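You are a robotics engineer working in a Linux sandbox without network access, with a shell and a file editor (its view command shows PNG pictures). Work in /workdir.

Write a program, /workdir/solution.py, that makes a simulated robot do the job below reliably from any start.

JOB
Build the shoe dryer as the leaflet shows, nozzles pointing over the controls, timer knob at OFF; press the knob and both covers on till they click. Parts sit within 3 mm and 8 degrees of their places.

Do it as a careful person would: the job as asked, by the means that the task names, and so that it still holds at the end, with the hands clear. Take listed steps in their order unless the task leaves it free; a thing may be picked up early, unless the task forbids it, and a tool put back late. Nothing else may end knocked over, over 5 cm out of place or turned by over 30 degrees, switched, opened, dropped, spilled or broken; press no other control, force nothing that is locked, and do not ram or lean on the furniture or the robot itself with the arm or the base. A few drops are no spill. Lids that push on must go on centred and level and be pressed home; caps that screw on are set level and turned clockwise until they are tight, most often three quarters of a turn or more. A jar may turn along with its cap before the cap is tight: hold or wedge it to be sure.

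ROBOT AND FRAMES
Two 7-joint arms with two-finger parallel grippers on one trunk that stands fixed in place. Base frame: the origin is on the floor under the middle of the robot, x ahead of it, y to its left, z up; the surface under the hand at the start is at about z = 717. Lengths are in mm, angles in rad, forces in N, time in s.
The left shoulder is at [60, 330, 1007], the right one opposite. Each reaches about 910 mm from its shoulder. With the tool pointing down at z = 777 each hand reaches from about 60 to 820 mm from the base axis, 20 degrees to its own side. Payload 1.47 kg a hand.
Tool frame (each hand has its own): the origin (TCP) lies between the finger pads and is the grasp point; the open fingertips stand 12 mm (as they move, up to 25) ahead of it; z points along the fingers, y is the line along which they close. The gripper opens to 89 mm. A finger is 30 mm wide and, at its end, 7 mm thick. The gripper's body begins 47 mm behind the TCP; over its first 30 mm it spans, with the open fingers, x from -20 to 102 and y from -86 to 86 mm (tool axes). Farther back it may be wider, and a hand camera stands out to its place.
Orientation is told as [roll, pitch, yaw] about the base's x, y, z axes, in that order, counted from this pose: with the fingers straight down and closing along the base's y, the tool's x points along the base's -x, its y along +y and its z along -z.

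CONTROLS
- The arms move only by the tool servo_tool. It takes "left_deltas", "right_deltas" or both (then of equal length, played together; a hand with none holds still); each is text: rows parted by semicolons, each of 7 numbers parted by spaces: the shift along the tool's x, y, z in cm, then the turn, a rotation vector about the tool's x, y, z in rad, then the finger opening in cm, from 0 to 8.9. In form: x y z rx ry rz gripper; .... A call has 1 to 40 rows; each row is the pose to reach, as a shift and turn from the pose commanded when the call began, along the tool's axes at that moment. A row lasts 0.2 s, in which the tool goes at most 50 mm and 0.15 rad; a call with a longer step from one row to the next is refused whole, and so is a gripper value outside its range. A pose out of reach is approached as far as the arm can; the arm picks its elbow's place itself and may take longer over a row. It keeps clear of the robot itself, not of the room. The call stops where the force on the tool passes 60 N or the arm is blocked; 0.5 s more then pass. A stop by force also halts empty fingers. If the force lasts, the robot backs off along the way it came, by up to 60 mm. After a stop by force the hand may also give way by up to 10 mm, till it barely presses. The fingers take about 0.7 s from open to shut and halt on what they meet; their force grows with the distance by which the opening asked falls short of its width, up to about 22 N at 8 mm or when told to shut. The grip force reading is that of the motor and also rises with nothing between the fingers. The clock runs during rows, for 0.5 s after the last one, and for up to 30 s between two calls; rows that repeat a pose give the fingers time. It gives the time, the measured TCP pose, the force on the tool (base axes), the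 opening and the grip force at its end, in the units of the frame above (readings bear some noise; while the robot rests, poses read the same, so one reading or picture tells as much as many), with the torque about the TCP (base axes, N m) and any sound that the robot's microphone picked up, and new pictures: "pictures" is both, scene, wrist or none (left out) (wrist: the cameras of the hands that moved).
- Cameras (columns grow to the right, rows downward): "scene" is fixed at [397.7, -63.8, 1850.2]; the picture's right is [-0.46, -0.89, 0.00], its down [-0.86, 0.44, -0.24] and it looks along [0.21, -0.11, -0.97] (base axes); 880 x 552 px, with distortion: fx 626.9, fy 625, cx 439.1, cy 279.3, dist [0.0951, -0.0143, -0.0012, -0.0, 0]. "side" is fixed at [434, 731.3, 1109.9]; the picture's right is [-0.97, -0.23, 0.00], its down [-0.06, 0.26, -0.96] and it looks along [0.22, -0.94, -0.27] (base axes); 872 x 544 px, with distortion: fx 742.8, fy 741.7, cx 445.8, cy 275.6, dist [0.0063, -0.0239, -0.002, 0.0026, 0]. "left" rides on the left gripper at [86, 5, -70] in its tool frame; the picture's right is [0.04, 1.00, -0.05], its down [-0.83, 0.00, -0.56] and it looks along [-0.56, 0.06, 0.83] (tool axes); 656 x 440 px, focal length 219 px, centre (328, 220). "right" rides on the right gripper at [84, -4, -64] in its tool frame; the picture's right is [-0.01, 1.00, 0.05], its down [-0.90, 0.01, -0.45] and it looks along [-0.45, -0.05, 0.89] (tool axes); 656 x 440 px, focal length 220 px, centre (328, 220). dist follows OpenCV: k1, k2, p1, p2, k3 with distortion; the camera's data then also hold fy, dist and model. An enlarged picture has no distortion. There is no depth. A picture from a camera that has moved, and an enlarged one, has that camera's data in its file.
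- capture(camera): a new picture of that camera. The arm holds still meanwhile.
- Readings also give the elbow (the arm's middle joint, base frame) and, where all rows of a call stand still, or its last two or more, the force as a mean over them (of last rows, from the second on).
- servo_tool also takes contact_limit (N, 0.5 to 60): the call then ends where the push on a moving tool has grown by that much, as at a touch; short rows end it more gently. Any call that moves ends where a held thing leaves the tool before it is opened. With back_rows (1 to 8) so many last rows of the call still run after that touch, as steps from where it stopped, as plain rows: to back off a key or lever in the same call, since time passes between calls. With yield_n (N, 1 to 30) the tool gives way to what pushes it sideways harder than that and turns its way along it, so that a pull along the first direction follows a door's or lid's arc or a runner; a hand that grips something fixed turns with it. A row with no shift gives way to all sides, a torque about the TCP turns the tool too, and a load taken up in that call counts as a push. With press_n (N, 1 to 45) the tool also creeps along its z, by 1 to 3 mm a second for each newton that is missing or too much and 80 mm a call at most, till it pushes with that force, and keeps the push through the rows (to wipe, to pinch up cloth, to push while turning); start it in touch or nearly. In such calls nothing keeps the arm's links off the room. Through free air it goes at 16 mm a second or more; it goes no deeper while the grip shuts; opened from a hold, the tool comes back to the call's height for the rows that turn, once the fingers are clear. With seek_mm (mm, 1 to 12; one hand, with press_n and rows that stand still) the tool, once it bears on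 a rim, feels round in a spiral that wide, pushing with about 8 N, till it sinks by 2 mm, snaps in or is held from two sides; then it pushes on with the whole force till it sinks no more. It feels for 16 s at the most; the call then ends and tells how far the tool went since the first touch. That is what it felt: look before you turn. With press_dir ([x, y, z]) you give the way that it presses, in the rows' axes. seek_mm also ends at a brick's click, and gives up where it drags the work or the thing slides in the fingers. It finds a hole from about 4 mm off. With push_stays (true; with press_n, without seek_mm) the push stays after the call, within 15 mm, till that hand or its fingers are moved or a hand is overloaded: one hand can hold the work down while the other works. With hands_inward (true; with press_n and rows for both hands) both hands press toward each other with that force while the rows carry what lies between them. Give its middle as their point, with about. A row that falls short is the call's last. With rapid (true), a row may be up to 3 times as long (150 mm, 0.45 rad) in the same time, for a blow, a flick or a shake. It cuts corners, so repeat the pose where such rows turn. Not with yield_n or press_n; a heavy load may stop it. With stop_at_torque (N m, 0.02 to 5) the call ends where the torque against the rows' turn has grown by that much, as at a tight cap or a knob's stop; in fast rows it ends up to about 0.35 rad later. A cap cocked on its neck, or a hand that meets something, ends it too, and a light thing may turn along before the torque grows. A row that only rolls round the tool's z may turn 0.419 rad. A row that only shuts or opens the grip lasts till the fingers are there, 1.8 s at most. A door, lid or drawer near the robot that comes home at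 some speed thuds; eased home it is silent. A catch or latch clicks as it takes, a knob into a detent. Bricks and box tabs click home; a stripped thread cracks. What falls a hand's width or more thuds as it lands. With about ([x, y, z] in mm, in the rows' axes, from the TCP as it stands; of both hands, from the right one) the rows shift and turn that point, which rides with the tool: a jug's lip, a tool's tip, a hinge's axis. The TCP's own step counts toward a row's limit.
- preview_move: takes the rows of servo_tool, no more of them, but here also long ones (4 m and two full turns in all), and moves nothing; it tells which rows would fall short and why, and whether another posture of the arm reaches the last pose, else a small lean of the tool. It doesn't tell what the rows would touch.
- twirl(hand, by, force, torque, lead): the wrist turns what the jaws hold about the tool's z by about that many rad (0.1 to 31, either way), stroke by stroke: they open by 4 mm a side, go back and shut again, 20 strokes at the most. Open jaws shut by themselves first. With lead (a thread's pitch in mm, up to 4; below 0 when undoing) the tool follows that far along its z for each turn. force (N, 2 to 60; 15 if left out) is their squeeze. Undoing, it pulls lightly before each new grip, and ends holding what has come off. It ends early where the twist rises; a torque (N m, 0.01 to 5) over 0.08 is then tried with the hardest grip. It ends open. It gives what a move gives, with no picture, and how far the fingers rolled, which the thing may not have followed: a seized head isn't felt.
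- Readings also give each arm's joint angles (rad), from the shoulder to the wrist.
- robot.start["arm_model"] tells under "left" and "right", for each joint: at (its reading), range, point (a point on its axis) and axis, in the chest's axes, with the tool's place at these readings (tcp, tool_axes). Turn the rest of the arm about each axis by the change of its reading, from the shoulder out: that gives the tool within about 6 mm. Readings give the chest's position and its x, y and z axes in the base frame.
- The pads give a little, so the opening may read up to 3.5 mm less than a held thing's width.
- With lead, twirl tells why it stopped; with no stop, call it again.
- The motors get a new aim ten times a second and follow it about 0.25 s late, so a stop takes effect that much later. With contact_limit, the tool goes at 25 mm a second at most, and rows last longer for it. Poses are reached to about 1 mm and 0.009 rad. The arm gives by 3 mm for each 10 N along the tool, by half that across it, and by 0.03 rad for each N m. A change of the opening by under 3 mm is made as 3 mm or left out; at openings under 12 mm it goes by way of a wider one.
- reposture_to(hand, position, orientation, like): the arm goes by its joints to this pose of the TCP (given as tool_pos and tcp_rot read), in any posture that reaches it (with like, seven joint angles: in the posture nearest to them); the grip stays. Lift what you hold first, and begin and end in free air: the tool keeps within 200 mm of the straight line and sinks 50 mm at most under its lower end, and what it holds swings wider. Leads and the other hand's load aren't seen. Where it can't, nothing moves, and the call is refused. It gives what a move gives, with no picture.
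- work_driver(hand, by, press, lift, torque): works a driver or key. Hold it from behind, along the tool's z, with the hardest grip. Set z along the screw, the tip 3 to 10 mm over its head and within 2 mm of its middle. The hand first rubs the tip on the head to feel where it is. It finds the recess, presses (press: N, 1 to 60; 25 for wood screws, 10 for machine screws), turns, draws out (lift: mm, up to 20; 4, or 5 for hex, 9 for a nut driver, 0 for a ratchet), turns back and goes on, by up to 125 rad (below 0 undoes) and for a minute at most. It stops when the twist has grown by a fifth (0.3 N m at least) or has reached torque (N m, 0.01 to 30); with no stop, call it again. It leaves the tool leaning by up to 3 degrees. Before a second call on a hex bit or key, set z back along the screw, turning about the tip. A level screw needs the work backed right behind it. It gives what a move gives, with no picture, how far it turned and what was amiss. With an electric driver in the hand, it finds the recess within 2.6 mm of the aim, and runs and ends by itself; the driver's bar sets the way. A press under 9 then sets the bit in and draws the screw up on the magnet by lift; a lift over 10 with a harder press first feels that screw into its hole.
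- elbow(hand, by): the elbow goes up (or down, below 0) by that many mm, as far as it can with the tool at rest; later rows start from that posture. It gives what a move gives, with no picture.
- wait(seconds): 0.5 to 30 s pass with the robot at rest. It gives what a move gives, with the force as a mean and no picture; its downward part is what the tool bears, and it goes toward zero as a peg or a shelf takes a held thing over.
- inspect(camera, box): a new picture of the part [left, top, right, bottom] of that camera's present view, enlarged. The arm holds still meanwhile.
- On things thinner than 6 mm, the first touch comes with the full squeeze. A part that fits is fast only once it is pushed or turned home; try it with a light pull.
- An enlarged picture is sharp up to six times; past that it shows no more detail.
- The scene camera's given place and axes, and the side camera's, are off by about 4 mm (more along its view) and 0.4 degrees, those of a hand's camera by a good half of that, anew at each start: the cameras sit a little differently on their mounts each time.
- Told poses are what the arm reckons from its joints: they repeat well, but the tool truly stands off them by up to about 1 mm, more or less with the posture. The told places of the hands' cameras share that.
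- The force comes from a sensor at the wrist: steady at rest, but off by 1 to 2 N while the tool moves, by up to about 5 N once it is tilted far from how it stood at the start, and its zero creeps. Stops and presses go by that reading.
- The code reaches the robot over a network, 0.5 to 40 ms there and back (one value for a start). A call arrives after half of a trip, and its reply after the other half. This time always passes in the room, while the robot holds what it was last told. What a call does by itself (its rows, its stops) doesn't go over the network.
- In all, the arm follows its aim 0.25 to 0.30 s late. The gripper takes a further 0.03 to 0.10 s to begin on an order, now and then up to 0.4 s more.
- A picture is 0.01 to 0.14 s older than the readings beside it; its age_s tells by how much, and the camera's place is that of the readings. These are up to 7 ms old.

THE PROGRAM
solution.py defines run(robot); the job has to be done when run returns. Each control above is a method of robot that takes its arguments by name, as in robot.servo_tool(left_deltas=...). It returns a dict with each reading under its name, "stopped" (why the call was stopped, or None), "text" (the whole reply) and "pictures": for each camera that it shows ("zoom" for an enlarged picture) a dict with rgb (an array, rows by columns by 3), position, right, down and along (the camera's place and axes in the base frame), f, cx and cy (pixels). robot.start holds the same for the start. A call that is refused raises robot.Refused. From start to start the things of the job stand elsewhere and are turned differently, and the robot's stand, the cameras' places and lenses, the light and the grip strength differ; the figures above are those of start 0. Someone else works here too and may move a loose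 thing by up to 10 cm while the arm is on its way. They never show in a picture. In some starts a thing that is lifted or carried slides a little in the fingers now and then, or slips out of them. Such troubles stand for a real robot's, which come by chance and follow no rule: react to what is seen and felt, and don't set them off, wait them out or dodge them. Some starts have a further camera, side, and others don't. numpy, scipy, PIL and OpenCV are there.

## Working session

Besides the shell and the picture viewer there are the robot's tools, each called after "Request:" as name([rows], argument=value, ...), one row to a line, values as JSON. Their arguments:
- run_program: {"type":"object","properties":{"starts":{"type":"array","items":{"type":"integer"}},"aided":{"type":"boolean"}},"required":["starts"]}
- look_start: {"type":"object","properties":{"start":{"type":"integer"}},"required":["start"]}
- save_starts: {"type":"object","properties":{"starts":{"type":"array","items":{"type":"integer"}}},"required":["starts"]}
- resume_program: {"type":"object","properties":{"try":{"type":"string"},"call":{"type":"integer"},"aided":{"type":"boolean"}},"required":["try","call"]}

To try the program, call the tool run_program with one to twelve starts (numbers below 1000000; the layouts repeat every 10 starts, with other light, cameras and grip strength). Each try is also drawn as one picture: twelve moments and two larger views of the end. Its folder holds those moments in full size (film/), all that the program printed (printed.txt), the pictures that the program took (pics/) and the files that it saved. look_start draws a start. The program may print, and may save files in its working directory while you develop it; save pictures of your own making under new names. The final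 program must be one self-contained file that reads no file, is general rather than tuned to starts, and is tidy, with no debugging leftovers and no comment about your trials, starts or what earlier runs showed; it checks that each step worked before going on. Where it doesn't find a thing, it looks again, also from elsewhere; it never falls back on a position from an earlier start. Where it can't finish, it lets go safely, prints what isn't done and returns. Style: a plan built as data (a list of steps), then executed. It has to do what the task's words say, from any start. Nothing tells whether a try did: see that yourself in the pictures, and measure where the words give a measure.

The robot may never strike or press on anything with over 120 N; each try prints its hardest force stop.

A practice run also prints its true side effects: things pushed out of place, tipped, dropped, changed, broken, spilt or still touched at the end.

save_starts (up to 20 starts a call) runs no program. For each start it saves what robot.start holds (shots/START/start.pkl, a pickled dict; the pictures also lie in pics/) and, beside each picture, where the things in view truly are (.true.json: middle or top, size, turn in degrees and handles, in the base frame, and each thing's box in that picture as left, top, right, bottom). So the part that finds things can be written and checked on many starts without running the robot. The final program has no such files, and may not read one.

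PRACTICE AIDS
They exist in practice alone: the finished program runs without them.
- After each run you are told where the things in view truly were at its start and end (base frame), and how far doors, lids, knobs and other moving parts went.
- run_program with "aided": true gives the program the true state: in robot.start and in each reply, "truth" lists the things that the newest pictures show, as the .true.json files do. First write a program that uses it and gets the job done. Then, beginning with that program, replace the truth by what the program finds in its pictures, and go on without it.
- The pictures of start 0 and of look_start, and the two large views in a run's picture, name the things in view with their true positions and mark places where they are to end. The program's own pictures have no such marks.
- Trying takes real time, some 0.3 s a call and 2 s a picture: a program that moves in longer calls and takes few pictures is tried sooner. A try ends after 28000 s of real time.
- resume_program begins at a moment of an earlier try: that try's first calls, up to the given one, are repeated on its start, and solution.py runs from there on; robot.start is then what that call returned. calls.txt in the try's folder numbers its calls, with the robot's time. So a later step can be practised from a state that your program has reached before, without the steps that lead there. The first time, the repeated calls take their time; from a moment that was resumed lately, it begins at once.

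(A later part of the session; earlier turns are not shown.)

Request:
run_program(starts=[220,221,222,223,224,225,226,227])

```text
start 220: the program ran to its end; ended at 1048 s after 924 calls; force stops 0; side effects: none; picture: runs/028_start220/film.png
truly, at the start (base frame, mm): fan wheel middle [532.0, -148.0, 738.0], turned 60.0 degrees; air filter middle [497.0, -197.0, 729.0], turned 158.0 degrees; cedar block middle [642.0, -604.0, 736.0], turned -1.0 degrees; drip cup middle [871.0, 125.0, 731.0], turned -64.0 degrees; long air tube middle [763.0, -6.0, 793.0], turned 73.0 degrees; toe nozzle middle [807.0, 86.0, 763.0], turned 167.0 degrees; drip cup middle [595.0, 102.0, 731.0], turned 103.0 degrees; long air tube middle [700.0, 7.0, 793.0], turned 81.0 degrees; toe nozzle middle [734.0, 101.0, 739.0], turned -13.0 degrees; drip cup middle [496.0, -424.0, 731.0], turned -91.0 degrees; short air tube middle [573.0, -421.0, 764.0], turned -13.0 degrees; toe nozzle middle [662.0, -536.0, 763.0], turned -13.0 degrees; drip cup middle [442.0, -558.0, 731.0], turned 112.0 degrees; short air tube middle [719.0, -463.0, 764.0], turned -101.0 degrees; toe nozzle middle [578.0, -516.0, 763.0], turned -13.0 degrees; intake cover middle [589.0, -287.0, 734.0], turned -35.0 degrees
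truly, at the end (base frame, mm): fan wheel middle [709.0, -218.0, 754.0], turned 48.0 degrees; air filter middle [709.0, -219.0, 776.0], turned 43.0 degrees; cedar block middle [690.0, -303.0, 773.0], turned -103.0 degrees; drip cup middle [804.0, -131.0, 778.0], turned -103.0 degrees; long air tube middle [804.0, -131.0, 842.0], turned 77.0 degrees; toe nozzle middle [785.0, -126.0, 932.0], turned -103.0 degrees; drip cup middle [772.0, -270.0, 778.0], turned 76.0 degrees; long air tube middle [788.0, -200.0, 842.0], turned 77.0 degrees; toe nozzle middle [769.0, -196.0, 932.0], turned -103.0 degrees; drip cup middle [755.0, -339.0, 778.0], turned -103.0 degrees; short air tube middle [772.0, -270.0, 813.0], turned -103.0 degrees; toe nozzle middle [753.0, -265.0, 874.0], turned -103.0 degrees; drip cup middle [788.0, -201.0, 778.0], turned -103.0 degrees; short air tube middle [755.0, -339.0, 813.0], turned -103.0 degrees; toe nozzle middle [737.0, -335.0, 874.0], turned -103.0 degrees; intake cover middle [709.0, -218.0, 780.0], turned 173.0 degrees
Trying anew: no drip cup could be found and taken.
The shoe dryer is built.

start 221: the program ran to its end; ended at 1027 s after 880 calls; force stops 0; side effects: none; picture: runs/028_start221/film.png
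truly, at the start (base frame, mm): fan wheel middle [535.0, 204.0, 750.0], turned 112.0 degrees; air filter middle [581.0, 22.0, 744.0], turned -87.0 degrees; cedar block middle [652.0, 138.0, 748.0], turned -78.0 degrees; drip cup middle [564.0, 93.0, 743.0], turned 126.0 degrees; long air tube middle [705.0, 296.0, 804.0], turned 88.0 degrees; toe nozzle middle [646.0, 453.0, 743.0], turned 2.0 degrees; drip cup middle [517.0, 415.0, 743.0], turned 21.0 degrees; long air tube middle [660.0, 270.0, 804.0], turned 107.0 degrees; toe nozzle middle [634.0, 394.0, 774.0], turned -175.0 degrees; drip cup middle [614.0, -232.0, 743.0], turned -69.0 degrees; short air tube middle [762.0, -256.0, 775.0], turned 145.0 degrees; toe nozzle middle [859.0, -218.0, 741.0], turned 72.0 degrees; drip cup middle [661.0, -350.0, 735.0], turned 27.0 degrees; short air tube middle [557.0, -42.0, 775.0], turned -94.0 degrees; toe nozzle middle [724.0, -197.0, 745.0], turned -169.0 degrees; intake cover middle [791.0, 345.0, 746.0], turned 9.0 degrees
truly, at the end (base frame, mm): fan wheel middle [719.0, 85.0, 765.0], turned 8.0 degrees; air filter middle [719.0, 85.0, 787.0], turned 164.0 degrees; cedar block middle [726.0, 0.0, 784.0], turned -85.0 degrees; drip cup middle [792.0, 55.0, 789.0], turned 95.0 degrees; long air tube middle [781.0, 196.0, 852.0], turned 95.0 degrees; toe nozzle middle [768.0, 124.0, 940.0], turned -86.0 degrees; drip cup middle [787.0, 125.0, 789.0], turned 95.0 degrees; long air tube middle [787.0, 125.0, 852.0], turned 94.0 degrees; toe nozzle middle [774.0, 54.0, 883.0], turned -85.0 degrees; drip cup middle [781.0, 195.0, 789.0], turned -86.0 degrees; short air tube middle [798.0, -14.0, 824.0], turned 95.0 degrees; toe nozzle middle [763.0, 194.0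, 940.0], turned -86.0 degrees; drip cup middle [798.0, -14.0, 789.0], turned 95.0 degrees; short air tube middle [793.0, 55.0, 824.0], turned -85.0 degrees; toe nozzle middle [779.0, -15.0, 883.0], turned -85.0 degrees; intake cover middle [719.0, 85.0, 791.0], turned 19.0 degrees
The shoe dryer is built.

start 222: the program ran to its end; ended at 1452 s after 1261 calls; force stops 0; side effects: none; picture: runs/028_start222/film.png
truly, at the start (base frame, mm): fan wheel middle [641.0, 69.0, 733.0], turned 104.0 degrees; air filter middle [680.0, -157.0, 728.0], turned -125.0 degrees; cedar block middle [572.0, -133.0, 728.0], turned -122.0 degrees; drip cup middle [660.0, -435.0, 727.0], turned 169.0 degrees; long air tube middle [724.0, 155.0, 785.0], turned 117.0 degrees; toe nozzle middle [759.0, 330.0, 728.0], turned 146.0 degrees; drip cup middle [559.0, 217.0, 727.0], turned -87.0 degrees; long air tube middle [665.0, 157.0, 785.0], turned 100.0 degrees; toe nozzle middle [608.0, 345.0, 725.0], turned -111.0 degrees; drip cup middle [591.0, -231.0, 724.0], turned -3.0 degrees; short air tube middle [902.0, -268.0, 758.0], turned -72.0 degrees; toe nozzle middle [913.0, -421.0, 725.0], turned 40.0 degrees; drip cup middle [638.0, -57.0, 727.0], turned -97.0 degrees; short air tube middle [787.0, -287.0, 758.0], turned 103.0 degrees; toe nozzle middle [708.0, -237.0, 728.0], turned 132.0 degrees; intake cover middle [548.0, 122.0, 729.0], turned -126.0 degrees
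truly, at the end (base frame, mm): fan wheel middle [758.0, -39.0, 748.0], turned -20.0 degrees; air filter middle [758.0, -39.0, 769.0], turned 167.0 degrees; cedar block middle [772.0, -120.0, 766.0], turned 100.0 degrees; drip cup middle [832.0, -60.0, 771.0], turned -80.0 degrees; long air tube middle [809.0, 75.0, 832.0], turned 100.0 degrees; toe nozzle middle [826.0, -131.0, 863.0], turned -80.0 degrees; drip cup middle [809.0, 74.0, 771.0], turned 100.0 degrees; long air tube middle [820.0, 7.0, 832.0], turned 100.0 degrees; toe nozzle middle [814.0, -64.0, 863.0], turned -80.0 degrees; drip cup middle [820.0, 7.0, 771.0], turned 100.0 degrees; short air tube middle [844.0, -128.0, 805.0], turned -80.0 degrees; toe nozzle middle [791.0, 71.0, 918.0], turned -81.0 degrees; drip cup middle [844.0, -128.0, 771.0], turned -80.0 degrees; short air tube middle [832.0, -61.0, 805.0], turned -80.0 degrees; toe nozzle middle [802.0, 4.0, 918.0], turned -81.0 degrees; intake cover middle [758.0, -39.0, 773.0], turned -119.0 degrees
Trying anew: the part slipped out of the fingers.
Trying anew: the part slipped out of the fingers.
Trying anew: the part slipped out of the fingers.
The shoe dryer is built.

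start 223: the program ran to its end; ended at 1051 s after 903 calls; force stops 0; side effects: none; picture: runs/028_start223/film.png
truly, at the start (base frame, mm): fan wheel middle [607.0, 10.0, 736.0], turned 101.0 degrees; air filter middle [544.0, -76.0, 730.0], turned 11.0 degrees; cedar block middle [780.0, -351.0, 734.0], turned -94.0 degrees; drip cup middle [583.0, 190.0, 729.0], turned -68.0 degrees; long air tube middle [769.0, 72.0, 791.0], turned 81.0 degrees; toe nozzle middle [868.0, 203.0, 731.0], turned 126.0 degrees; drip cup middle [527.0, 58.0, 726.0], turned -62.0 degrees; long air tube middle [682.0, 85.0, 791.0], turned 84.0 degrees; toe nozzle middle [679.0, 229.0, 731.0], turned -98.0 degrees; drip cup middle [546.0, -542.0, 726.0], turned -2.0 degrees; short air tube middle [703.0, -522.0, 762.0], turned 86.0 degrees; toe nozzle middle [727.0, -440.0, 731.0], turned -2.0 degrees; drip cup middle [489.0, -401.0, 729.0], turned -119.0 degrees; short air tube middle [607.0, -233.0, 762.0], turned 19.0 degrees; toe nozzle middle [616.0, -481.0, 731.0], turned 88.0 degrees; intake cover middle [620.0, -80.0, 732.0], turned 180.0 degrees
truly, at the end (base frame, mm): fan wheel middle [707.0, -140.0, 751.0], turned 75.0 degrees; air filter middle [707.0, -140.0, 774.0], turned 58.0 degrees; cedar block middle [694.0, -226.0, 771.0], turned -99.0 degrees; drip cup middle [785.0, -116.0, 776.0], turned -99.0 degrees; long air tube middle [796.0, -44.0, 840.0], turned 81.0 degrees; toe nozzle middle [776.0, -41.0, 930.0], turned -99.0 degrees; drip cup middle [763.0, -257.0, 776.0], turned 80.0 degrees; long air tube middle [785.0, -116.0, 840.0], turned 81.0 degrees; toe nozzle middle [743.0, -254.0, 872.0], turned -99.0 degrees; drip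 cup middle [774.0, -186.0, 776.0], turned 81.0 degrees; short air tube middle [774.0, -186.0, 811.0], turned 81.0 degrees; toe nozzle middle [766.0, -112.0, 930.0], turned -99.0 degrees; drip cup middle [796.0, -44.0, 776.0], turned 81.0 degrees; short air tube middle [762.0, -257.0, 811.0], turned 81.0 degrees; toe nozzle middle [755.0, -183.0, 872.0], turned -99.0 degrees; intake cover middle [707.0, -140.0, 778.0], turned 159.0 degrees
The shoe dryer is built.

start 224: the program ran to its end; ended at 1515 s after 1238 calls; force stops 0; side effects: none; picture: runs/028_start224/film.png
truly, at the start (base frame, mm): fan wheel middle [562.0, 174.0, 734.0], turned 4.0 degrees; air filter middle [552.0, -111.0, 725.0], turned 82.0 degrees; cedar block middle [835.0, -234.0, 732.0], turned 176.0 degrees; drip cup middle [584.0, 272.0, 727.0], turned -130.0 degrees; long air tube middle [748.0, 229.0, 790.0], turned 97.0 degrees; toe nozzle middle [748.0, 315.0, 734.0], turned -82.0 degrees; drip cup middle [538.0, 360.0, 727.0], turned -117.0 degrees; long air tube middle [660.0, 218.0, 790.0], turned -85.0 degrees; toe nozzle middle [646.0, 344.0, 738.0], turned -41.0 degrees; drip cup middle [636.0, -211.0, 727.0], turned 131.0 degrees; short air tube middle [749.0, -469.0, 724.0], turned -8.0 degrees; toe nozzle middle [873.0, -287.0, 729.0], turned 143.0 degrees; drip cup middle [649.0, -294.0, 727.0], turned 29.0 degrees; short air tube middle [711.0, -473.0, 727.0], turned -93.0 degrees; toe nozzle middle [741.0, -292.0, 734.0], turned 12.0 degrees; intake cover middle [656.0, -80.0, 730.0], turned -165.0 degrees
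truly, at the end (base frame, mm): fan wheel middle [750.0, 7.0, 750.0], turned -86.0 degrees; air filter middle [751.0, 7.0, 773.0], turned -166.0 degrees; cedar block middle [761.0, -81.0, 770.0], turned -83.0 degrees; drip cup middle [811.0, 124.0, 775.0], turned -83.0 degrees; long air tube middle [811.0, 124.0, 840.0], turned 97.0 degrees; toe nozzle middle [808.0, -23.0, 872.0], turned -83.0 degrees; drip cup middle [819.0, 51.0, 775.0], turned -83.0 degrees; long air tube middle [819.0, 51.0, 840.0], turned -84.0 degrees; toe nozzle middle [791.0, 121.0, 931.0], turned -83.0 degrees; drip cup middle [836.0, -93.0, 775.0], turned 97.0 degrees; short air tube middle [836.0, -92.0, 810.0], turned 96.0 degrees; toe nozzle middle [800.0, 49.0, 931.0], turned -83.0 degrees; drip cup middle [828.0, -20.0, 775.0], turned 97.0 degrees; short air tube middle [828.0, -20.0, 810.0], turned 97.0 degrees; toe nozzle middle [817.0, -95.0, 872.0], turned -83.0 degrees; intake cover middle [750.0, 7.0, 777.0], turned -126.0 degrees
Trying anew: the left hand did not get there: stopped in row 4 (left hand): the held thing left the tool; the commanded pose is now the measured one.
Trying anew: the nozzle cannot be put in place as it lies.
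Trying anew: no nozzle could be found and taken.
Trying anew: no nozzle could be found and taken.
The shoe dryer is built.

start 225: the program ran to its end; ended at 889 s after 665 calls; force stops 0; side effects: none; picture: runs/028_start225/film.png
truly, at the start (base frame, mm): fan wheel middle [443.0, 501.0, 733.0], turned 98.0 degrees; air filter middle [509.0, 235.0, 731.0], turned 38.0 degrees; cedar block middle [752.0, -251.0, 726.0], turned 31.0 degrees; drip cup middle [634.0, 134.0, 730.0], turned 58.0 degrees; long air tube middle [699.0, 380.0, 790.0], turned -76.0 degrees; toe nozzle middle [730.0, 449.0, 740.0], turned -74.0 degrees; drip cup middle [545.0, 83.0, 730.0], turned -148.0 degrees; long air tube middle [615.0, 366.0, 790.0], turned 100.0 degrees; toe nozzle middle [547.0, 503.0, 732.0], turned -23.0 degrees; drip cup middle [548.0, 12.0, 730.0], turned -155.0 degrees; short air tube middle [605.0, -249.0, 762.0], turned 4.0 degrees; toe nozzle middle [900.0, -121.0, 728.0], turned 110.0 degrees; drip cup middle [675.0, -274.0, 722.0], turned 94.0 degrees; short air tube middle [711.0, -169.0, 762.0], turned -61.0 degrees; toe nozzle middle [789.0, -29.0, 733.0], turned 31.0 degrees; intake cover middle [489.0, 402.0, 733.0], turned -159.0 degrees
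truly, at the end (base frame, mm): fan wheel middle [716.0, 170.0, 752.0], turned -174.0 degrees; air filter middle [716.0, 170.0, 774.0], turned -168.0 degrees; cedar block middle [726.0, 86.0, 771.0], turned 97.0 degrees; drip cup middle [798.0, 74.0, 776.0], turned -84.0 degrees; long air tube middle [842.0, 311.0, 730.0], turned 82.0 degrees; toe nozzle middle [730.0, 449.0, 740.0], turned -74.0 degrees; drip cup middle [783.0, 213.0, 776.0], turned -84.0 degrees; long air tube middle [615.0, 366.0, 790.0], turned 100.0 degrees; toe nozzle middle [547.0, 503.0, 732.0], turned -23.0 degrees; drip cup middle [790.0, 143.0, 776.0], turned -84.0 degrees; short air tube middle [790.0, 143.0, 810.0], turned 97.0 degrees; toe nozzle middle [900.0, -121.0, 728.0], turned 110.0 degrees; drip cup middle [774.0, 283.0, 776.0], turned 96.0 degrees; short air tube middle [798.0, 74.0, 810.0], turned -83.0 degrees; toe nozzle middle [789.0, -29.0, 733.0], turned 31.0 degrees; intake cover middle [716.0, 170.0, 778.0], turned -23.0 degrees
Trying anew: the base is not where it was seen.
Trying anew: the base is not in sight.
Trying anew: the base is not in sight.
Trying anew: the base is not in sight.
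Trying anew: the base is not in sight.
Trying anew: the base is not in sight.
Trying anew: the base is not in sight.
Trying anew: the base is not in sight.
Trying anew: the base is not in sight.
Trying anew: the base is not in sight.
Trying anew: the base is not in sight.
Not fitted: long tube, long tube, nozzle, nozzle, nozzle, nozzle.

start 226: the program ran to its end; ended at 1271 s after 1066 calls; force stops 0; side effects: none; picture: runs/028_start226/film.png
truly, at the start (base frame, mm): fan wheel middle [514.0, 122.0, 731.0], turned 152.0 degrees; air filter middle [539.0, -145.0, 730.0], turned 77.0 degrees; cedar block middle [562.0, 41.0, 737.0], turned -122.0 degrees; drip cup middle [632.0, 41.0, 732.0], turned 94.0 degrees; long air tube middle [732.0, 179.0, 791.0], turned 83.0 degrees; toe nozzle middle [724.0, 331.0, 741.0], turned 22.0 degrees; drip cup middle [795.0, 327.0, 732.0], turned 51.0 degrees; long air tube middle [662.0, 200.0, 791.0], turned 94.0 degrees; toe nozzle middle [656.0, 298.0, 762.0], turned -176.0 degrees; drip cup middle [578.0, -311.0, 732.0], turned -9.0 degrees; short air tube middle [753.0, -368.0, 764.0], turned 17.0 degrees; toe nozzle middle [815.0, -227.0, 734.0], turned -173.0 degrees; drip cup middle [681.0, -432.0, 724.0], turned -94.0 degrees; short air tube middle [597.0, -434.0, 755.0], turned 103.0 degrees; toe nozzle middle [696.0, -242.0, 734.0], turned 102.0 degrees; intake cover middle [511.0, 241.0, 731.0], turned 98.0 degrees
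truly, at the end (base frame, mm): fan wheel middle [732.0, -4.0, 754.0], turned -54.0 degrees; air filter middle [732.0, -4.0, 775.0], turned -163.0 degrees; cedar block middle [737.0, -88.0, 772.0], turned -87.0 degrees; drip cup middle [808.0, -103.0, 777.0], turned 94.0 degrees; long air tube middle [795.0, 102.0, 838.0], turned 94.0 degrees; toe nozzle middle [781.0, 33.0, 925.0], turned -88.0 degrees; drip cup middle [799.0, 34.0, 777.0], turned 93.0 degrees; long air tube middle [799.0, 34.0, 838.0], turned 93.0 degrees; toe nozzle middle [785.0, -36.0, 869.0], turned -87.0 degrees; drip cup middle [804.0, -34.0, 777.0], turned 93.0 degrees; short air tube middle [804.0, -35.0, 811.0], turned 93.0 degrees; toe nozzle middle [777.0, 101.0, 925.0], turned -86.0 degrees; drip cup middle [795.0, 102.0, 777.0], turned 94.0 degrees; short air tube middle [808.0, -103.0, 811.0], turned 93.0 degrees; toe nozzle middle [790.0, -104.0, 869.0], turned -87.0 degrees; intake cover middle [732.0, -5.0, 779.0], turned 9.0 degrees
Trying anew: the part slipped out of the fingers.
Trying anew: the part slipped out of the fingers.
Trying anew: no nozzle could be found and taken.
The shoe dryer is built.

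start 227: the program ran to its end; ended at 1114 s after 969 calls; force stops 0; side effects: none; picture: runs/028_start227/film.png
truly, at the start (base frame, mm): fan wheel middle [556.0, -180.0, 749.0], turned 9.0 degrees; air filter middle [650.0, -198.0, 743.0], turned 136.0 degrees; cedar block middle [586.0, -551.0, 747.0], turned -57.0 degrees; drip cup middle [616.0, -55.0, 739.0], turned -25.0 degrees; long air tube middle [808.0, -197.0, 805.0], turned 58.0 degrees; toe nozzle middle [884.0, -49.0, 744.0], turned 14.0 degrees; drip cup middle [538.0, -293.0, 742.0], turned -49.0 degrees; long air tube middle [733.0, -149.0, 805.0], turned 58.0 degrees; toe nozzle middle [789.0, -60.0, 774.0], turned 148.0 degrees; drip cup middle [297.0, -625.0, 742.0], turned 141.0 degrees; short air tube middle [522.0, -509.0, 775.0], turned -74.0 degrees; toe nozzle middle [499.0, -719.0, 744.0], turned 47.0 degrees; drip cup middle [428.0, -393.0, 742.0], turned 59.0 degrees; short air tube middle [584.0, -380.0, 775.0], turned 56.0 degrees; toe nozzle middle [437.0, -615.0, 774.0], turned -32.0 degrees; intake cover middle [691.0, -10.0, 744.0], turned 21.0 degrees
truly, at the end (base frame, mm): fan wheel middle [664.0, -363.0, 765.0], turned -62.0 degrees; air filter middle [665.0, -363.0, 787.0], turned 15.0 degrees; cedar block middle [618.0, -439.0, 785.0], turned -121.0 degrees; drip cup middle [747.0, -370.0, 789.0], turned -122.0 degrees; long air tube middle [786.0, -308.0, 855.0], turned 59.0 degrees; toe nozzle middle [769.0, -298.0, 948.0], turned -122.0 degrees; drip cup middle [709.0, -433.0, 789.0], turned -121.0 degrees; long air tube middle [747.0, -371.0, 855.0], turned 58.0 degrees; toe nozzle middle [654.0, -486.0, 888.0], turned -122.0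 degrees; drip cup middle [670.0, -496.0, 789.0], turned -120.0 degrees; short air tube middle [670.0, -496.0, 826.0], turned 58.0 degrees; toe nozzle middle [731.0, -360.0, 948.0], turned -122.0 degrees; drip cup middle [786.0, -308.0, 789.0], turned -122.0 degrees; short air tube middle [709.0, -433.0, 826.0], turned 58.0 degrees; toe nozzle middle [692.0, -423.0, 888.0], turned -122.0 degrees; intake cover middle [664.0, -363.0, 792.0], turned 61.0 degrees
The shoe dryer is built.
```

```bash
cd /workdir && grep -n "TROUBLE" runs/028_start225/log.txt | head -3; n=$(grep -n "TROUBLE" runs/028_start225/log.txt | head -1 | cut -d: -f1); sed -n "$((n-40)),$((n+45))p" runs/028_start225/log.txt | cut -c1-220; ls runs/028_start225/ck | tail -8; cat src/z_dev.py | head -150
```

```text
613: 952 TROUBLE the base is not where it was seen
617: 977 TROUBLE the base is not in sight
618:1008 TROUBLE the base is not in sight
 831 reposture left 0.19 0.09 14.30 6.33 1.07 0.10 t=679.0
 832    #573 t=681 l 6  at [681.8 169.7 926.4] err [-0.2  0.6  0.3] 0.006 o 28.80 F [-0.1 -0.4 -0.1] elb 1  
 833    #574 t=683 l 6  at [498.9 246.9 970.1] err [0.2 0.5 0.4] 0.004 o 28.80 F [-0.1 -0.8 -0.1] elb 2  
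 835    #575 t=685 l 6  at [ 314.9  324.1 1013.1] err [-0.4  0.4 -0.2] 0.005 o 28.80 F [-0.2 -0.7 -0.4] elb 7  
 835    #576 t=686 l 1  at [ 300.1  330.6 1017.1] err [0.1 0.5 0.2] 0.002 o 28.80 F [-0.2 -0.9 -0.5] elb 6  
 837   base 0.96 [ 0.22 -0.04 -0.  ] 0.02
 888   review drip cup True 0.96 259.77 [ 0.57 -0.01  0.  ]
 888   review short tube True 0.91 315.40 [ 0.35 -0.25  0.  ]
 891 ==== turn 13 call 581 done 12 missing ['peg', 'peg']
 900 MOVE long tube left cost 3.18 lean 9>10 w 28.37 open [44. 37.] tips [ 0.  -2.2 88.1] from [698.4 380.6 726.2] yaw 103.9 tilt 0.2 to seat [773.2 213.5 774.3] yaw 100.0 tilt 0.0 short 0
 903    #582 t=692 l 6  at [478.7 352.6 956. ] err [0.5 0.1 0.5] 0.005 o 44.00 F [-0.2 -0.7  0. ] elb 4  
 905    #583 t=695 l 6  at [672.6 377.6 889.4] err [0.1 0.7 0.8] 0.005 o 44.00 F [-0.1 -0.6 -0.6] elb 1  
 905    #584 t=696 l 1  at [688.1 378.9 884.5] err [-0.6 -0.   1.5] 0.005 o 44.00 F [-0.3 -0.7 -0.7] elb 1  
 906   close long tube 0.87 331.42 0.54 [ 0.12  0.57 -0.78] [698.5 381.2 725.4] yaw 104.1 tilt 0.0 121 
 906 MOVE long tube left cost 3.18 lean 9>10 w 28.37 open [44. 37.] tips [ 0.  -2.2 88.1] from [698.4 380.6 726.2] yaw 103.9 tilt 0.2 to seat [773.2 213.5 774.3] yaw 100.0 tilt 0.0 short 0
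 907    #586 t=698 l 2  at [690.5 379.7 873.2] err [-0.1  0.6  0.1] 0.004 o 44.00 F [ 0.  -0.7 -0.3] elb 0  
 909    #587 t=700 l 10 {'contact_limit': 5} at [696.9 379.8 837.9] err [ 0.4 -0.2 -0.7] 0.001 o 44.00 F [-0.1 -0.7 -0.5] elb 0  
 910    #588 t=701 l 1  at [697.1 379.8 838.2] err [ 0.6 -0.2 -0.4] 0.001 o 28.40 F [-0.2 -0.5 -0.3] elb 0  
 914    #589 t=703 l 7 {'contact_limit': 20} at [696.8 379.8 869.1] err [ 0.3 -0.2  0.5] 0.001 o 28.40 F [-0.4 -0.8 -0.8] elb 0  
 914   in hand long tube 0.80 267.81 0.62 [-0.7  -0.86  0.52] [0.17 0.11 0.09] 122 
 917    #591 t=705 l 6  at [699.7 298.2 919. ] err [ 0.1  0.3 -0.2] 0.005 o 28.40 F [-0.5 -0.9 -0.6] elb 2  
 919    #592 t=707 l 5  at [772.  213.1 919.7] err [-0.1  0.3 -0.1] 0.003 o 28.40 F [-0.2 -0.7 -1. ] elb 3  
 920   seat base 0.94 1168.27 0.19 [0.18 0.14 0.09] [ 0.16 -0.21 -0.04] 123
 921   in hand long tube 0.81 382.54 0.52 [ 0.78  0.19 -1.45] [-0.15 -0.28 -0.02] 124 
 922    #596 t=708 l 3  at [770.7 211.5 910.5] err [-0.2 -0.5  0. ] 0.004 o 28.40 F [-0.4 -0.8 -0.8] elb 4  
 924    #597 t=709 l 3  at [771.1 213.1 909.5] err [ 0.1  0.2 -0.8] 0.005 o 28.40 F [-0.3 -0.9 -0.4] elb 3  
 925    #598 t=710 l 3  at [770.4 212.2 910.9] err [-0.4  0.1 -0.2] 0.005 o 28.40 F [-0.5 -0.6 -0.8] elb 4  
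 932    #599 t=714 l 15 {'contact_limit': 6} at [770.8 212.4 886.4] err [0.  0.3 1.8] 0.004 o 28.40 F [-0.6 -0.4  2.3] elb 3  
 932   lowered 24.99 0.49
 936    #600 t=715 l 1  at [770.8 212.5 884.3] err [ 0.   0.4 -0.3] 0.004 o 37.20 F [-0.3 -0.6 -0.5] elb 3  
 938    #601 t=717 l 6  at [763.2 210.9 929.4] err [ 0.4 -0.   0.5] 0.005 o 37.20 F [-0.5 -0.8 -0.7] elb 3  
 939   seat base 0.95 1170.65 0.22 [ 0.02 -0.03 -0.04] [ 0.2  -0.24 -0.01] 125
 940   misfit long tube 0.81 531.68 [-2.12 -0.01 -0.38] [ 1.16 -0.11 -0.03] 126 
 943    #605 t=718 l 3  at [775.2 213.6 957.9] err [ 0.  -0.   0.4] 0.003 o 27.60 F [-0.5 -0.4 -0.5] elb 7  
 945    #606 t=719 l 5 {'contact_limit': 3} at [776.2 213.5 955.5] err [-3.4 -0.1 12.3] 0.003 o 0.00 F [-0.4 -0.7 -0.4] elb 7 stopped in row 2 (left hand): the held thing left the tool; the commanded pose is now the meas
 948    #607 t=722 l 15 {'contact_limit': 3} at [779.4 213.7 920.6] err [-0.2  0.1 -0.6] 0.004 o 0.00 F [-0.3 -0.6 -0.6] elb 6  
 949    #608 t=724 l 4 {'press_n': 10, 'press_dir': [-0.47, -0.03, 0.88]} at [775.9 214.4 904. ] err [ -3.7   0.8 -17.2] 0.004 o 0.00 F [-0.1 -0.7 -0.2] elb 7  
 950    #609 t=725 l 4  at [779.5 212.5 937.6] err [-0.1 -1.1 -0.6] 0.004 o 0.00 F [-0.2 -0.6 -0.4] elb 7  
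 951    #610 t=726 l 5  at [773.9 213.5 976.8] err [ 0.2 -0.1 -0.5] 0.003 o 0.00 F [-0.3 -0.8 -0.9] elb 6  
 952   seat base 0.28 1284.22 0.55 [-1.38 -0.72  0.56] [ 0.19 -0.33  0.31] 127
 952 TROUBLE the base is not where it was seen
 953    #613 t=728 l 6  at [587.2 259.8 991.9] err [-0.4  0.4 -1. ] 0.010 o 30.00 F [ 0.1 -0.7 -0.4] elb 2  
 955    #614 t=731 l 6  at [ 385.8  309.9 1008.3] err [ 1.2  0.6 -1.5] 0.004 o 30.00 F [-0.1 -0.8 -0.6] elb 6  
 955    #615 t=732 l 3  at [ 301.1  330.4 1015.6] err [ 1.1  0.3 -1.3] 0.006 o 30.00 F [ 0.1 -0.6 -0.7] elb 14  
 977 TROUBLE the base is not in sight
1008 TROUBLE the base is not in sight
1041 TROUBLE the base is not in sight
1071 TROUBLE the base is not in sight
1103 TROUBLE the base is not in sight
1133 TROUBLE the base is not in sight
1169 TROUBLE the base is not in sight
1202 TROUBLE the base is not in sight
1233 TROUBLE the base is not in sight
1263 TROUBLE the base is not in sight
0378.pkl
0408.pkl
0448.pkl
0477.pkl
0511.pkl
0548.pkl
0581.pkl
survey.pkl


import pickle, time, os, sys
np.set_printoptions(precision=2, suppress=True, linewidth=220)
T0 = time.time()
LOGFILE = 'log.txt'
def log(*a):
    line = '%4d ' % (time.time() - T0) + ' '.join('%.2f' % v if isinstance(v, (float, np.floating)) else str(v) for v in a)
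    if LOGFILE is None: print(line)
    else:
        with open(LOGFILE, 'a') as f: print(line, file=f)
def log_move(arm, batch, options, reply):
    E = inv(batch[-1]) @ arm.pose
    extra = [l for l in reply['text'].splitlines() if not l.startswith(('left_', 'right_', 'chest', 'time', 'stopped', 'left joints', 'right joints', 'truth'))]
    log('   #%s' % getattr(arm.robot, '_n', '?'), 't=%.0f' % reply['time'], arm.side[0], len(batch), {k: (np.round(v, 2).tolist()) for k, v in options.items()} or '', 'at', arm.pose[:3, 3].round(1), 'err', (arm.pose[:3, 3] - batch[-1][:3, 3]).round(1), '%.3f' % gap(batch[-1], arm.pose)[1],
        'o', arm.opening, 'F', arm.force, 'elb %d' % length(arm.posture(arm.pose[None])['elbow'][0] - arm.elbow), reply['stopped'] or '', extra or '')
    p = cfg().get('drops')
    if p and arm.load and not options and not reply['stopped'] and sys._getframe(2).f_code.co_name == 'cruise':
        bench = sys._getframe(3).f_locals['bench']
        over = bench.deck.beyond(arm.load.middle).max() < 10
        if np.random.default_rng().random() < p * len(batch) / 6 * (2 if over else 0.5) and arm.load.kind.name in cfg().get('kinds', [arm.load.kind.name]):
            log('TESTDROP', arm.load.kind.name, apply(inv(bench.base.pose), arm.load.middle).round())
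            arm.load.pose, arm.load = None, None
            arm.set_opening(arm.opening + 8); arm.follow([arm.aim] * 2)
            raise Trouble('the part slipped out of the fingers (test)')
def pk(picture):
    p = dict(picture); p['rgb'] = cv2.imencode('.png', p['rgb'])[1]; return p
def show(T):
    return '%s yaw %.1f tilt %.1f' % (T[:3, 3].round(1), np.degrees(heading(T[:, 0])), np.degrees(np.arccos(np.clip(T[2, 2], -1, 1))))
def draw(ph, items, scale=1, others=()):
    im = cv2.resize(ph.rgb[..., ::-1], None, fx=scale, fy=scale, interpolation=cv2.INTER_AREA).copy()
    for shape, T in items:
        idx, tr = ph.lines_of(shape, T, others)
        for q, t in zip((ph.project(apply(T, shape.points[idx])) + 0.5) * scale - 0.5, tr):
            cv2.circle(im, tuple(np.round(q * 16).astype(int)), 12, (0, 255, 0) if t > 0.5 else (0, 255, 255), -1, cv2.LINE_AA, 4)
    return im
NSNAP = [0]
def snap(name, photos, items, others=()):
    if LOGFILE is None: return
    os.makedirs('ov', exist_ok=True)
    for ph in photos:
        NSNAP[0] += 1
        cv2.imwrite('ov/%03d_%s.jpg' % (NSNAP[0], name.replace(' ', '_')), draw(ph, items, 1, others))
    return NSNAP[0]

import gzip, json
def cfg():
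    try: return json.load(open('/workdir/dev/cfg.json'))
    except Exception: return {}
class Counting:
    def __init__(s, r): s._r, s._n, s.start, s.Refused, s.truth = r, 0, r.start, r.Refused, None
    def __getattr__(s, name):
        f = getattr(s._r, name)
        def call(**k):
            s._n += 1; reply = f(**k)
            if reply.get('truth') is not None: s.truth = reply['truth']
            return reply
        return call
class Pk(pickle.Pickler):
    def persistent_id(s, o):
        if isinstance(o, Counting): return ('robot',)
        if isinstance(o, Kind): return ('kind', o.name, float(o.scale))
        if isinstance(o, type) and globals().get(o.__name__) is o and o.__module__ == Pk.__module__: return ('class', o.__name__)
        if isinstance(o, dict) and o and all(isinstance(k, int) for k in o) and all(isinstance(v, np.ndarray) and v.ndim == 3 for v in o.values()): return ('empty',)
        if isinstance(o, np.ndarray) and o.dtype == np.uint8 and o.ndim == 3: return ('png', cv2.imencode('.png', o)[1].tobytes())
def keep(name, *what):
    if LOGFILE is None: return
    os.makedirs('ck', exist_ok=True)
    with open('ck/%s.pkl' % name, 'wb') as f: Pk(f).dump(what)
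def fetch(path, robot=None):
    kinds = {}
    class U(pickle.Unpickler):
        def persistent_load(s, p):
            if p[0] == 'robot': return robot
            if p[0] == 'class': return globals()[p[1]]
            if p[0] == 'empty': return {}
            if p[0] == 'png': return cv2.imdecode(np.frombuffer(p[1], np.uint8), 1)
            if not kinds: kinds.update(make_kinds(p[2]))
            return kinds[p[1]]
    r = U(open(path, 'rb')).load()
    if isinstance(r[0], Worker): r[0].__dict__.setdefault('trying', []); r[0].__dict__.setdefault('errand', None); r[0].bench.__dict__.setdefault('tried', []); r[0].eyes.__dict__.setdefault('sought', [])
    return r
def checkpoint(worker, turn):
    n = worker.eyes.robot._n
    log('==== turn', turn, 'call', n, 'done', sum(s.done for s in worker.steps), 'missing', [t.kind.name for t in worker.bench.things if t.pose is None])
    keep('%04d' % n, worker)
    c = cfg()
    if turn >= c.get('turns', 999) or os.path.exists('/workdir/dev/STOP'): raise SystemExit('dev stop')
def resumed(robot):
    if robot.start['time'] < 5: return False
    c = cfg(); robot._n = c['call']
    worker, = fetch('/workdir/runs/%s/ck/%04d.pkl' % (c['try'], c['call']), robot)
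    for s, new in zip(worker.steps, leaflet_steps()): s.place, s.depth = new.place, new.depth
    worker.__dict__.setdefault("stumped", True)
    for arm in worker.bench.arms: arm.clicked = False; arm.note(robot.start)
    try: (globals().get('experiment') or execute)(worker, worker.steps)
    except (Trouble, SystemExit) as t: print('end', t)
    print([s.part for s in worker.steps if not s.done])
    return True
def tell_move(m):
    ln = lambda S: np.degrees(np.arccos(-(S.pose @ m.grasp)[2, 2].clip(-1, 1)))
    log('MOVE', m.thing.kind.name, m.arm.side, 'cost', m.cost, 'lean %d>%d' % (ln(m.source), ln(m.target)), 'w', m.width, 'open', np.round(m.openings), 'tips', apply(m.grasp, Z * fingertips(m.width)).round(1), 'from', show(m.source.pose), 'to', 'seat' if m.target.step else 'holder' if m.target.host else 'board', show(m.target.pose), 'short', m.target.short)
TRUE_NAME = {'nozzle': 'toe nozzle', 'long tube': 'long air tube', 'short tube': 'short air tube'}
def vs_truth(arm, kind, T):
    truth = getattr(arm.robot, 'truth', None) or []
    if isinstance(truth, dict): truth = truth.get('things') or [t for v in truth.values() for t in (v['things'] if isinstance(v, dict) else v)]
    mid = apply(T, kind.shape.middle)
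    same = [t for t in truth if t['name'] == TRUE_NAME.get(kind.name, kind.name) and 'centre' in t]
    if not same: return ''
    t = min(same, key=lambda t: length(mid - t['centre']))
    return 'TRUE off %s yaw %s tilt %s' % ((mid - t['centre']).round(1), t.get('yaw'), t.get('tilt'))
```

View /workdir/runs/028_start225/film.png

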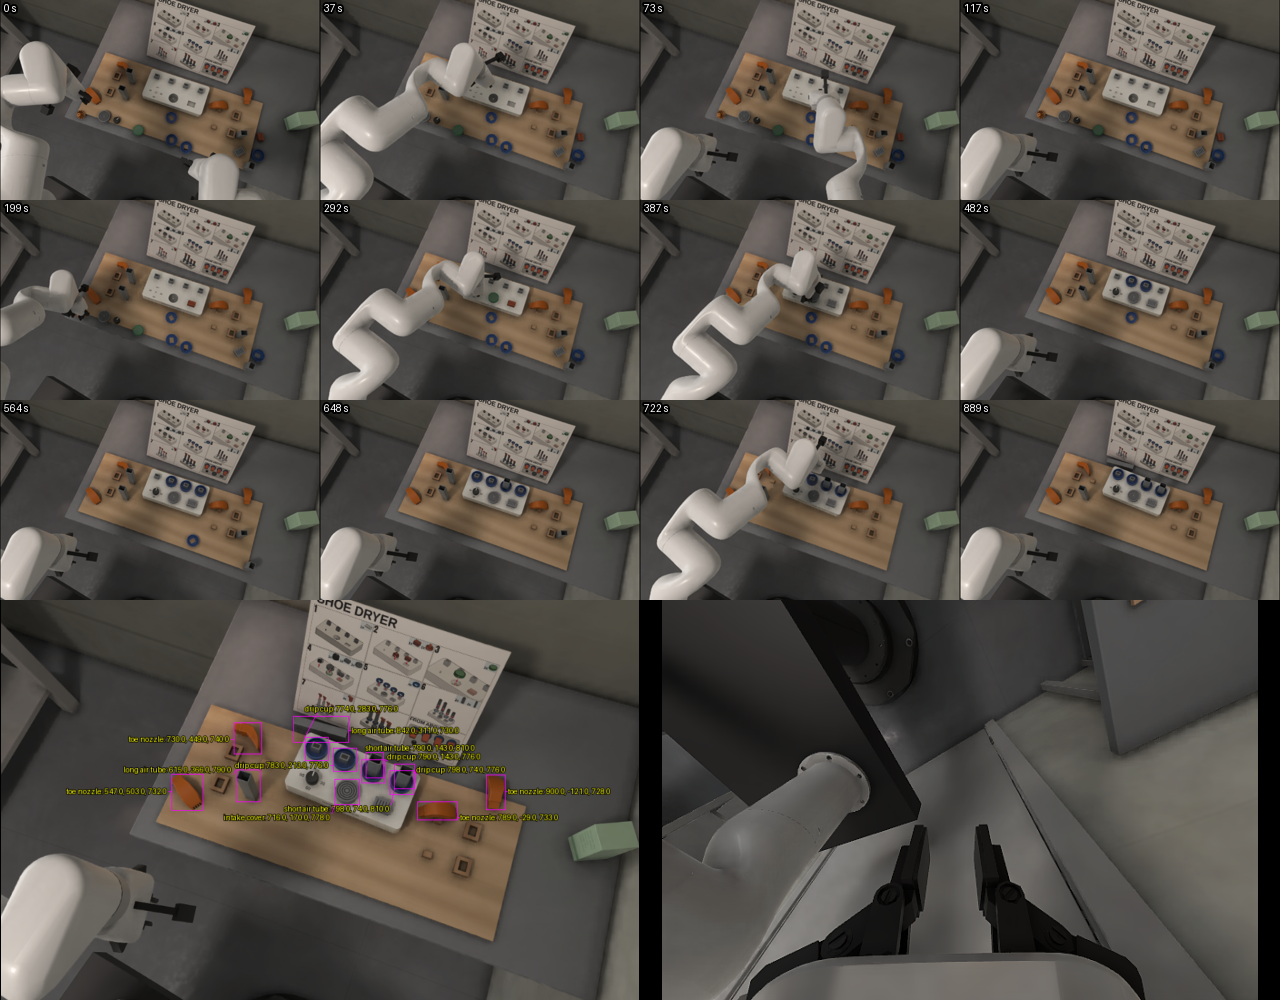

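```bash
cd /workdir && cat dev/all.py; n=$(grep -n "TROUBLE" runs/028_start224/log.txt | head -1 | cut -d: -f1); sed -n "$((n-22)),$((n+8))p" runs/028_start224/log.txt | cut -c1-200; sed -n 612,640p runs/028_start225/calls.txt | cut -c1-160; grep -n "def follow_base" -A22 src/k_eyes.py
```

```text
import sys,glob,json,time,pickle; sys.path.insert(0,'/workdir/dev')
from m import montage
for _f in sorted(glob.glob('/workdir/src/*.py')): exec(compile(open(_f).read(),_f,'exec'))
LOGFILE=None
def start(i): return pickle.load(open(f'/workdir/shots/{i}/start.pkl','rb'))
def unpk(p):
    p=dict(p); p['rgb']=cv2.imdecode(p['rgb'],1); return p
def pic(run,n):
    f=glob.glob(f'/workdir/runs/{run}/pics/{n:03d}_*.png')[0]; p=json.load(open(f[:-3]+'json')); p['rgb']=cv2.imread(f)[...,::-1]; return p
def pic_of_call(run, call):
    rows=[l.split() for l in open(f'/workdir/runs/{run}/calls.txt')]
    nums=sorted({int(os.path.basename(f).split('_')[0]) for f in glob.glob(f'/workdir/runs/{run}/pics/*.png')})
    return pic(run, nums[sum(r[3] in ('inspect','capture') for r in rows if r[0].isdigit() and int(r[0])<=call)])
def hand_photo(run, call, arm, opening):
    p=pic_of_call(run,call); tool=View(p).told@inv(arm.mount)
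    return Photo(p, arm.correction, [(hand_screen(opening), tool)], palette=arm.palette)
1267    #727 t=903 l 6  at [677.9 239.9 898.1] err [0.1 0.9 1.5] 0.006 o 45.10 F [-0.2 -0.4 -0.2] elb 1  ['stops so far: 3']
1268    #728 t=904 l 2  at [727.3 227.1 882.2] err [ 0.2 -0.1  1.3] 0.007 o 45.10 F [-0.2  0.2 -0.7] elb 4  ['stops so far: 3']
1269   close long tube 0.92 292.05 0.52 [ 0.79 -0.18 -0.42] [747.7 229.3 721. ] yaw 97.6 tilt 0.0 131 
1269 MOVE long tube left cost 3.91 lean 20>20 w 29.46 open [45. 38.] tips [ 0.  -3.9 93.9] from [746.9 229.4 721.4] yaw 97.6 tilt 0.1 to seat [807.6 124.3 771.4] yaw 97.5 tilt 0.0 short 0
1270    #730 t=906 l 2  at [731.3 227.7 873.3] err [-0.1  0.7  1.8] 0.010 o 45.10 F [ 0.1 -0.2 -0.2] elb 5  ['stops so far: 3']
1271    #731 t=908 l 11 {'contact_limit': 5} at [743.9 228.4 838. ] err [0.6 0.4 1.2] 0.008 o 45.10 F [ 0.   0.2 -0.1] elb 6  ['stops so far: 3']
1276    #732 t=910 l 1  at [744.2 227.7 839.2] err [ 0.9 -0.3  2.4] 0.007 o 29.60 F [-0.9  0.5  3.8] elb 8  ['stops so far: 3']
1280    #733 t=912 l 7 {'contact_limit': 20} at [743.3 227.9 867.4] err [-0.  -0.1  0.6] 0.005 o 29.60 F [-0.1 -0.1 -0.7] elb 6  ['stops so far: 3']
1281   in hand long tube 0.88 250.58 0.50 [-0.84  0.42  0.46] [-0.21 -0.27 -0.04] 132 
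1284    #735 t=914 l 6  at [762.6 146.2 916.9] err [0.8 0.6 1.4] 0.005 o 29.60 F [-0.2  0.2 -0.1] elb 6  ['stops so far: 3']
1285    #736 t=916 l 3  at [803.8 124.3 924.8] err [0.7 0.6 2.4] 0.005 o 29.60 F [ 0.  -0.5 -0.4] elb 2  ['stops so far: 3']
1286   seat base 0.93 906.15 0.43 [ 1.14 -0.15  0.62] [ 0.15 -0.14 -0.08] 133
1287   in hand long tube 0.91 352.11 0.44 [ 0.31 -0.29 -0.03] [-0.02 -0.01 -0.16] 134 
1288    #740 t=917 l 3  at [803.4 123.1 914.2] err [0.3 0.9 1.7] 0.002 o 29.60 F [ 0.1  0.1 -0.3] elb 3  ['stops so far: 3']
1289    #741 t=918 l 3  at [804.2 122.5 914.3] err [0.8 0.6 1.1] 0.004 o 29.60 F [ 0.   0.3 -0.4] elb 2  ['stops so far: 3']
1299    #742 t=922 l 15 {'contact_limit': 6} at [803.6 122.5 889.1] err [0.2 0.6 2. ] 0.002 o 29.60 F [0.6 0.3 2. ] elb 3  ['stops so far: 3']
1299   lowered 24.60 -0.59
1301    #743 t=923 l 1  at [804.4 121.7 888. ] err [ 1.  -0.2  0.9] 0.002 o 38.50 F [ 0.1 -0.2 -0.1] elb 3  ['stops so far: 3']
1303    #744 t=925 l 6  at [788.3 120.3 930.4] err [0.4 0.8 1.1] 0.002 o 38.50 F [ 0.  -0.4  0. ] elb 3  ['stops so far: 3']
1304   seat base 0.97 874.90 0.22 [ 0.72 -0.4   0.16] [ 0.08 -0.08 -0.03] 135
1305   misfit long tube 0.88 491.60 [-1.84  0.4  -0.16] [ 0.78 -0.24 -0.17] 136 
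1309    #748 t=926 l 5  at [799.  124.  950.4] err [-4.3 -1.4 -9.4] 0.127 o 0.00 F [-0.2  0.3 -0.3] elb 4 stopped in row 4 (left hand): the held thing left the tool; the commanded pose is now the meas
1309 TROUBLE the left hand did not get there: stopped in row 4 (left hand): the held thing left the tool; the commanded pose is now the measured one
1311    #749 t=929 l 6  at [627.8 194.6 972.7] err [ 0.3 -0.2 -0.6] 0.005 o 30.00 F [-0.2 -0.1 -0.1] elb 6  ['stops so far: 3']
1312    #750 t=931 l 6  at [440.5 272.2 997.8] err [ 0.   0.1 -0.4] 0.005 o 30.00 F [ 0.1  0.  -0.3] elb 7  ['stops so far: 3']
1313    #751 t=932 l 5  at [ 300.4  330.1 1015.9] err [ 0.2  0.1 -1. ] 0.001 o 30.00 F [-0.4 -0.5  0. ] elb 22  ['stops so far: 3']
1315   base 0.80 [ 1.43 -0.06 -0.  ] 0.54
1320   review drip cup True 0.95 251.23 [0.36 0.17 0.  ]
1320   review drip cup True 0.94 247.89 [ 0.64 -0.39 -0.  ]
1320   review drip cup True 0.94 242.85 [ 0.41  0.03 -0.  ]
1320   review long tube True 0.83 385.42 [ 0.24 -0.46 -0.  ]
612 726.5 s capture
613 728.5 s servo_tool
614 731.1 s servo_tool
615 732.4 s servo_tool
616 732.4 s inspect
617 732.5 s inspect
618 732.5 s inspect
619 732.6 s inspect
620 732.6 s inspect
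621 749.3 s inspect
622 749.4 s inspect
623 749.4 s inspect
624 749.5 s inspect
625 749.5 s inspect
626 766.7 s inspect
627 766.8 s inspect
628 766.9 s inspect
629 766.9 s inspect
630 767.0 s inspect
631 783.9 s inspect
632 783.9 s inspect
633 784.0 s inspect
634 784.0 s inspect
635 784.1 s inspect
636 801.1 s inspect
637 801.1 s inspect
638 801.2 s inspect
639 801.3 s inspect
640 801.3 s inspect
157:    def follow_base(self):
158-        """The base stands loose on the board. Finds it again, however far it has been pushed."""
159-        bench, (shape, T) = self.bench, self.bench.base.body
160-        level, best = spring((30, 30, 0.01), (0.01, 0.01, 10)), Fit(T)
161-        near = [(np.zeros(3), 0)]
162-        far = sorted(((np.array([x, y, 0]), yaw) for x, y in itertools.product(range(-105, 106, 15), repeat=2)
163-                      for yaw in (0, 0.2, -0.2) if np.hypot(x, y) < 115), key=lambda push: length(push[0]) + 200 * abs(push[1]))
164-        for margin, pushes in ((25, near), (140, far)):
165-            photo = self.from_scene(Slab(T, bench.deck.half + margin))
166-            coarse = photo.crop(apply(T, shape.corners), margin, 1.0)
167-            for shift, yaw in pushes:
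168-                fit = fit_shape(shape, shifted(T, shift) @ spin(yaw), [coarse], level, reaches=(12, 8, 5, 3))
169-                riders = [(thing.kind.shape, fit.pose @ inv(T) @ thing.pose) for thing in bench.known() if thing.fitted]
170-                best = fit_shape(shape, fit.pose, [photo], level, riders, (3, 2, 1.5, 1)) if fit.support > 0.3 else fit
171-                if best.support > 0.65:
172-                    log('  base', best.support, (best.pose - T)[:3, 3], np.degrees(gap(best.pose, T)[1]))  #DEV
173-                    if np.dot(gap(best.pose, T), (1, 100)) > 1.2:
174-                        bench.move_base(best.pose)
175-                    return
176-        raise Trouble("the base is not in sight")
177-
178-    def check_from_above(self, thing, photo):
179-        fit = fit_at_rest(self.bench, thing.kind, thing.pose, photo, (thing,), fit_part if thing.fitted else fit_from_around)
```

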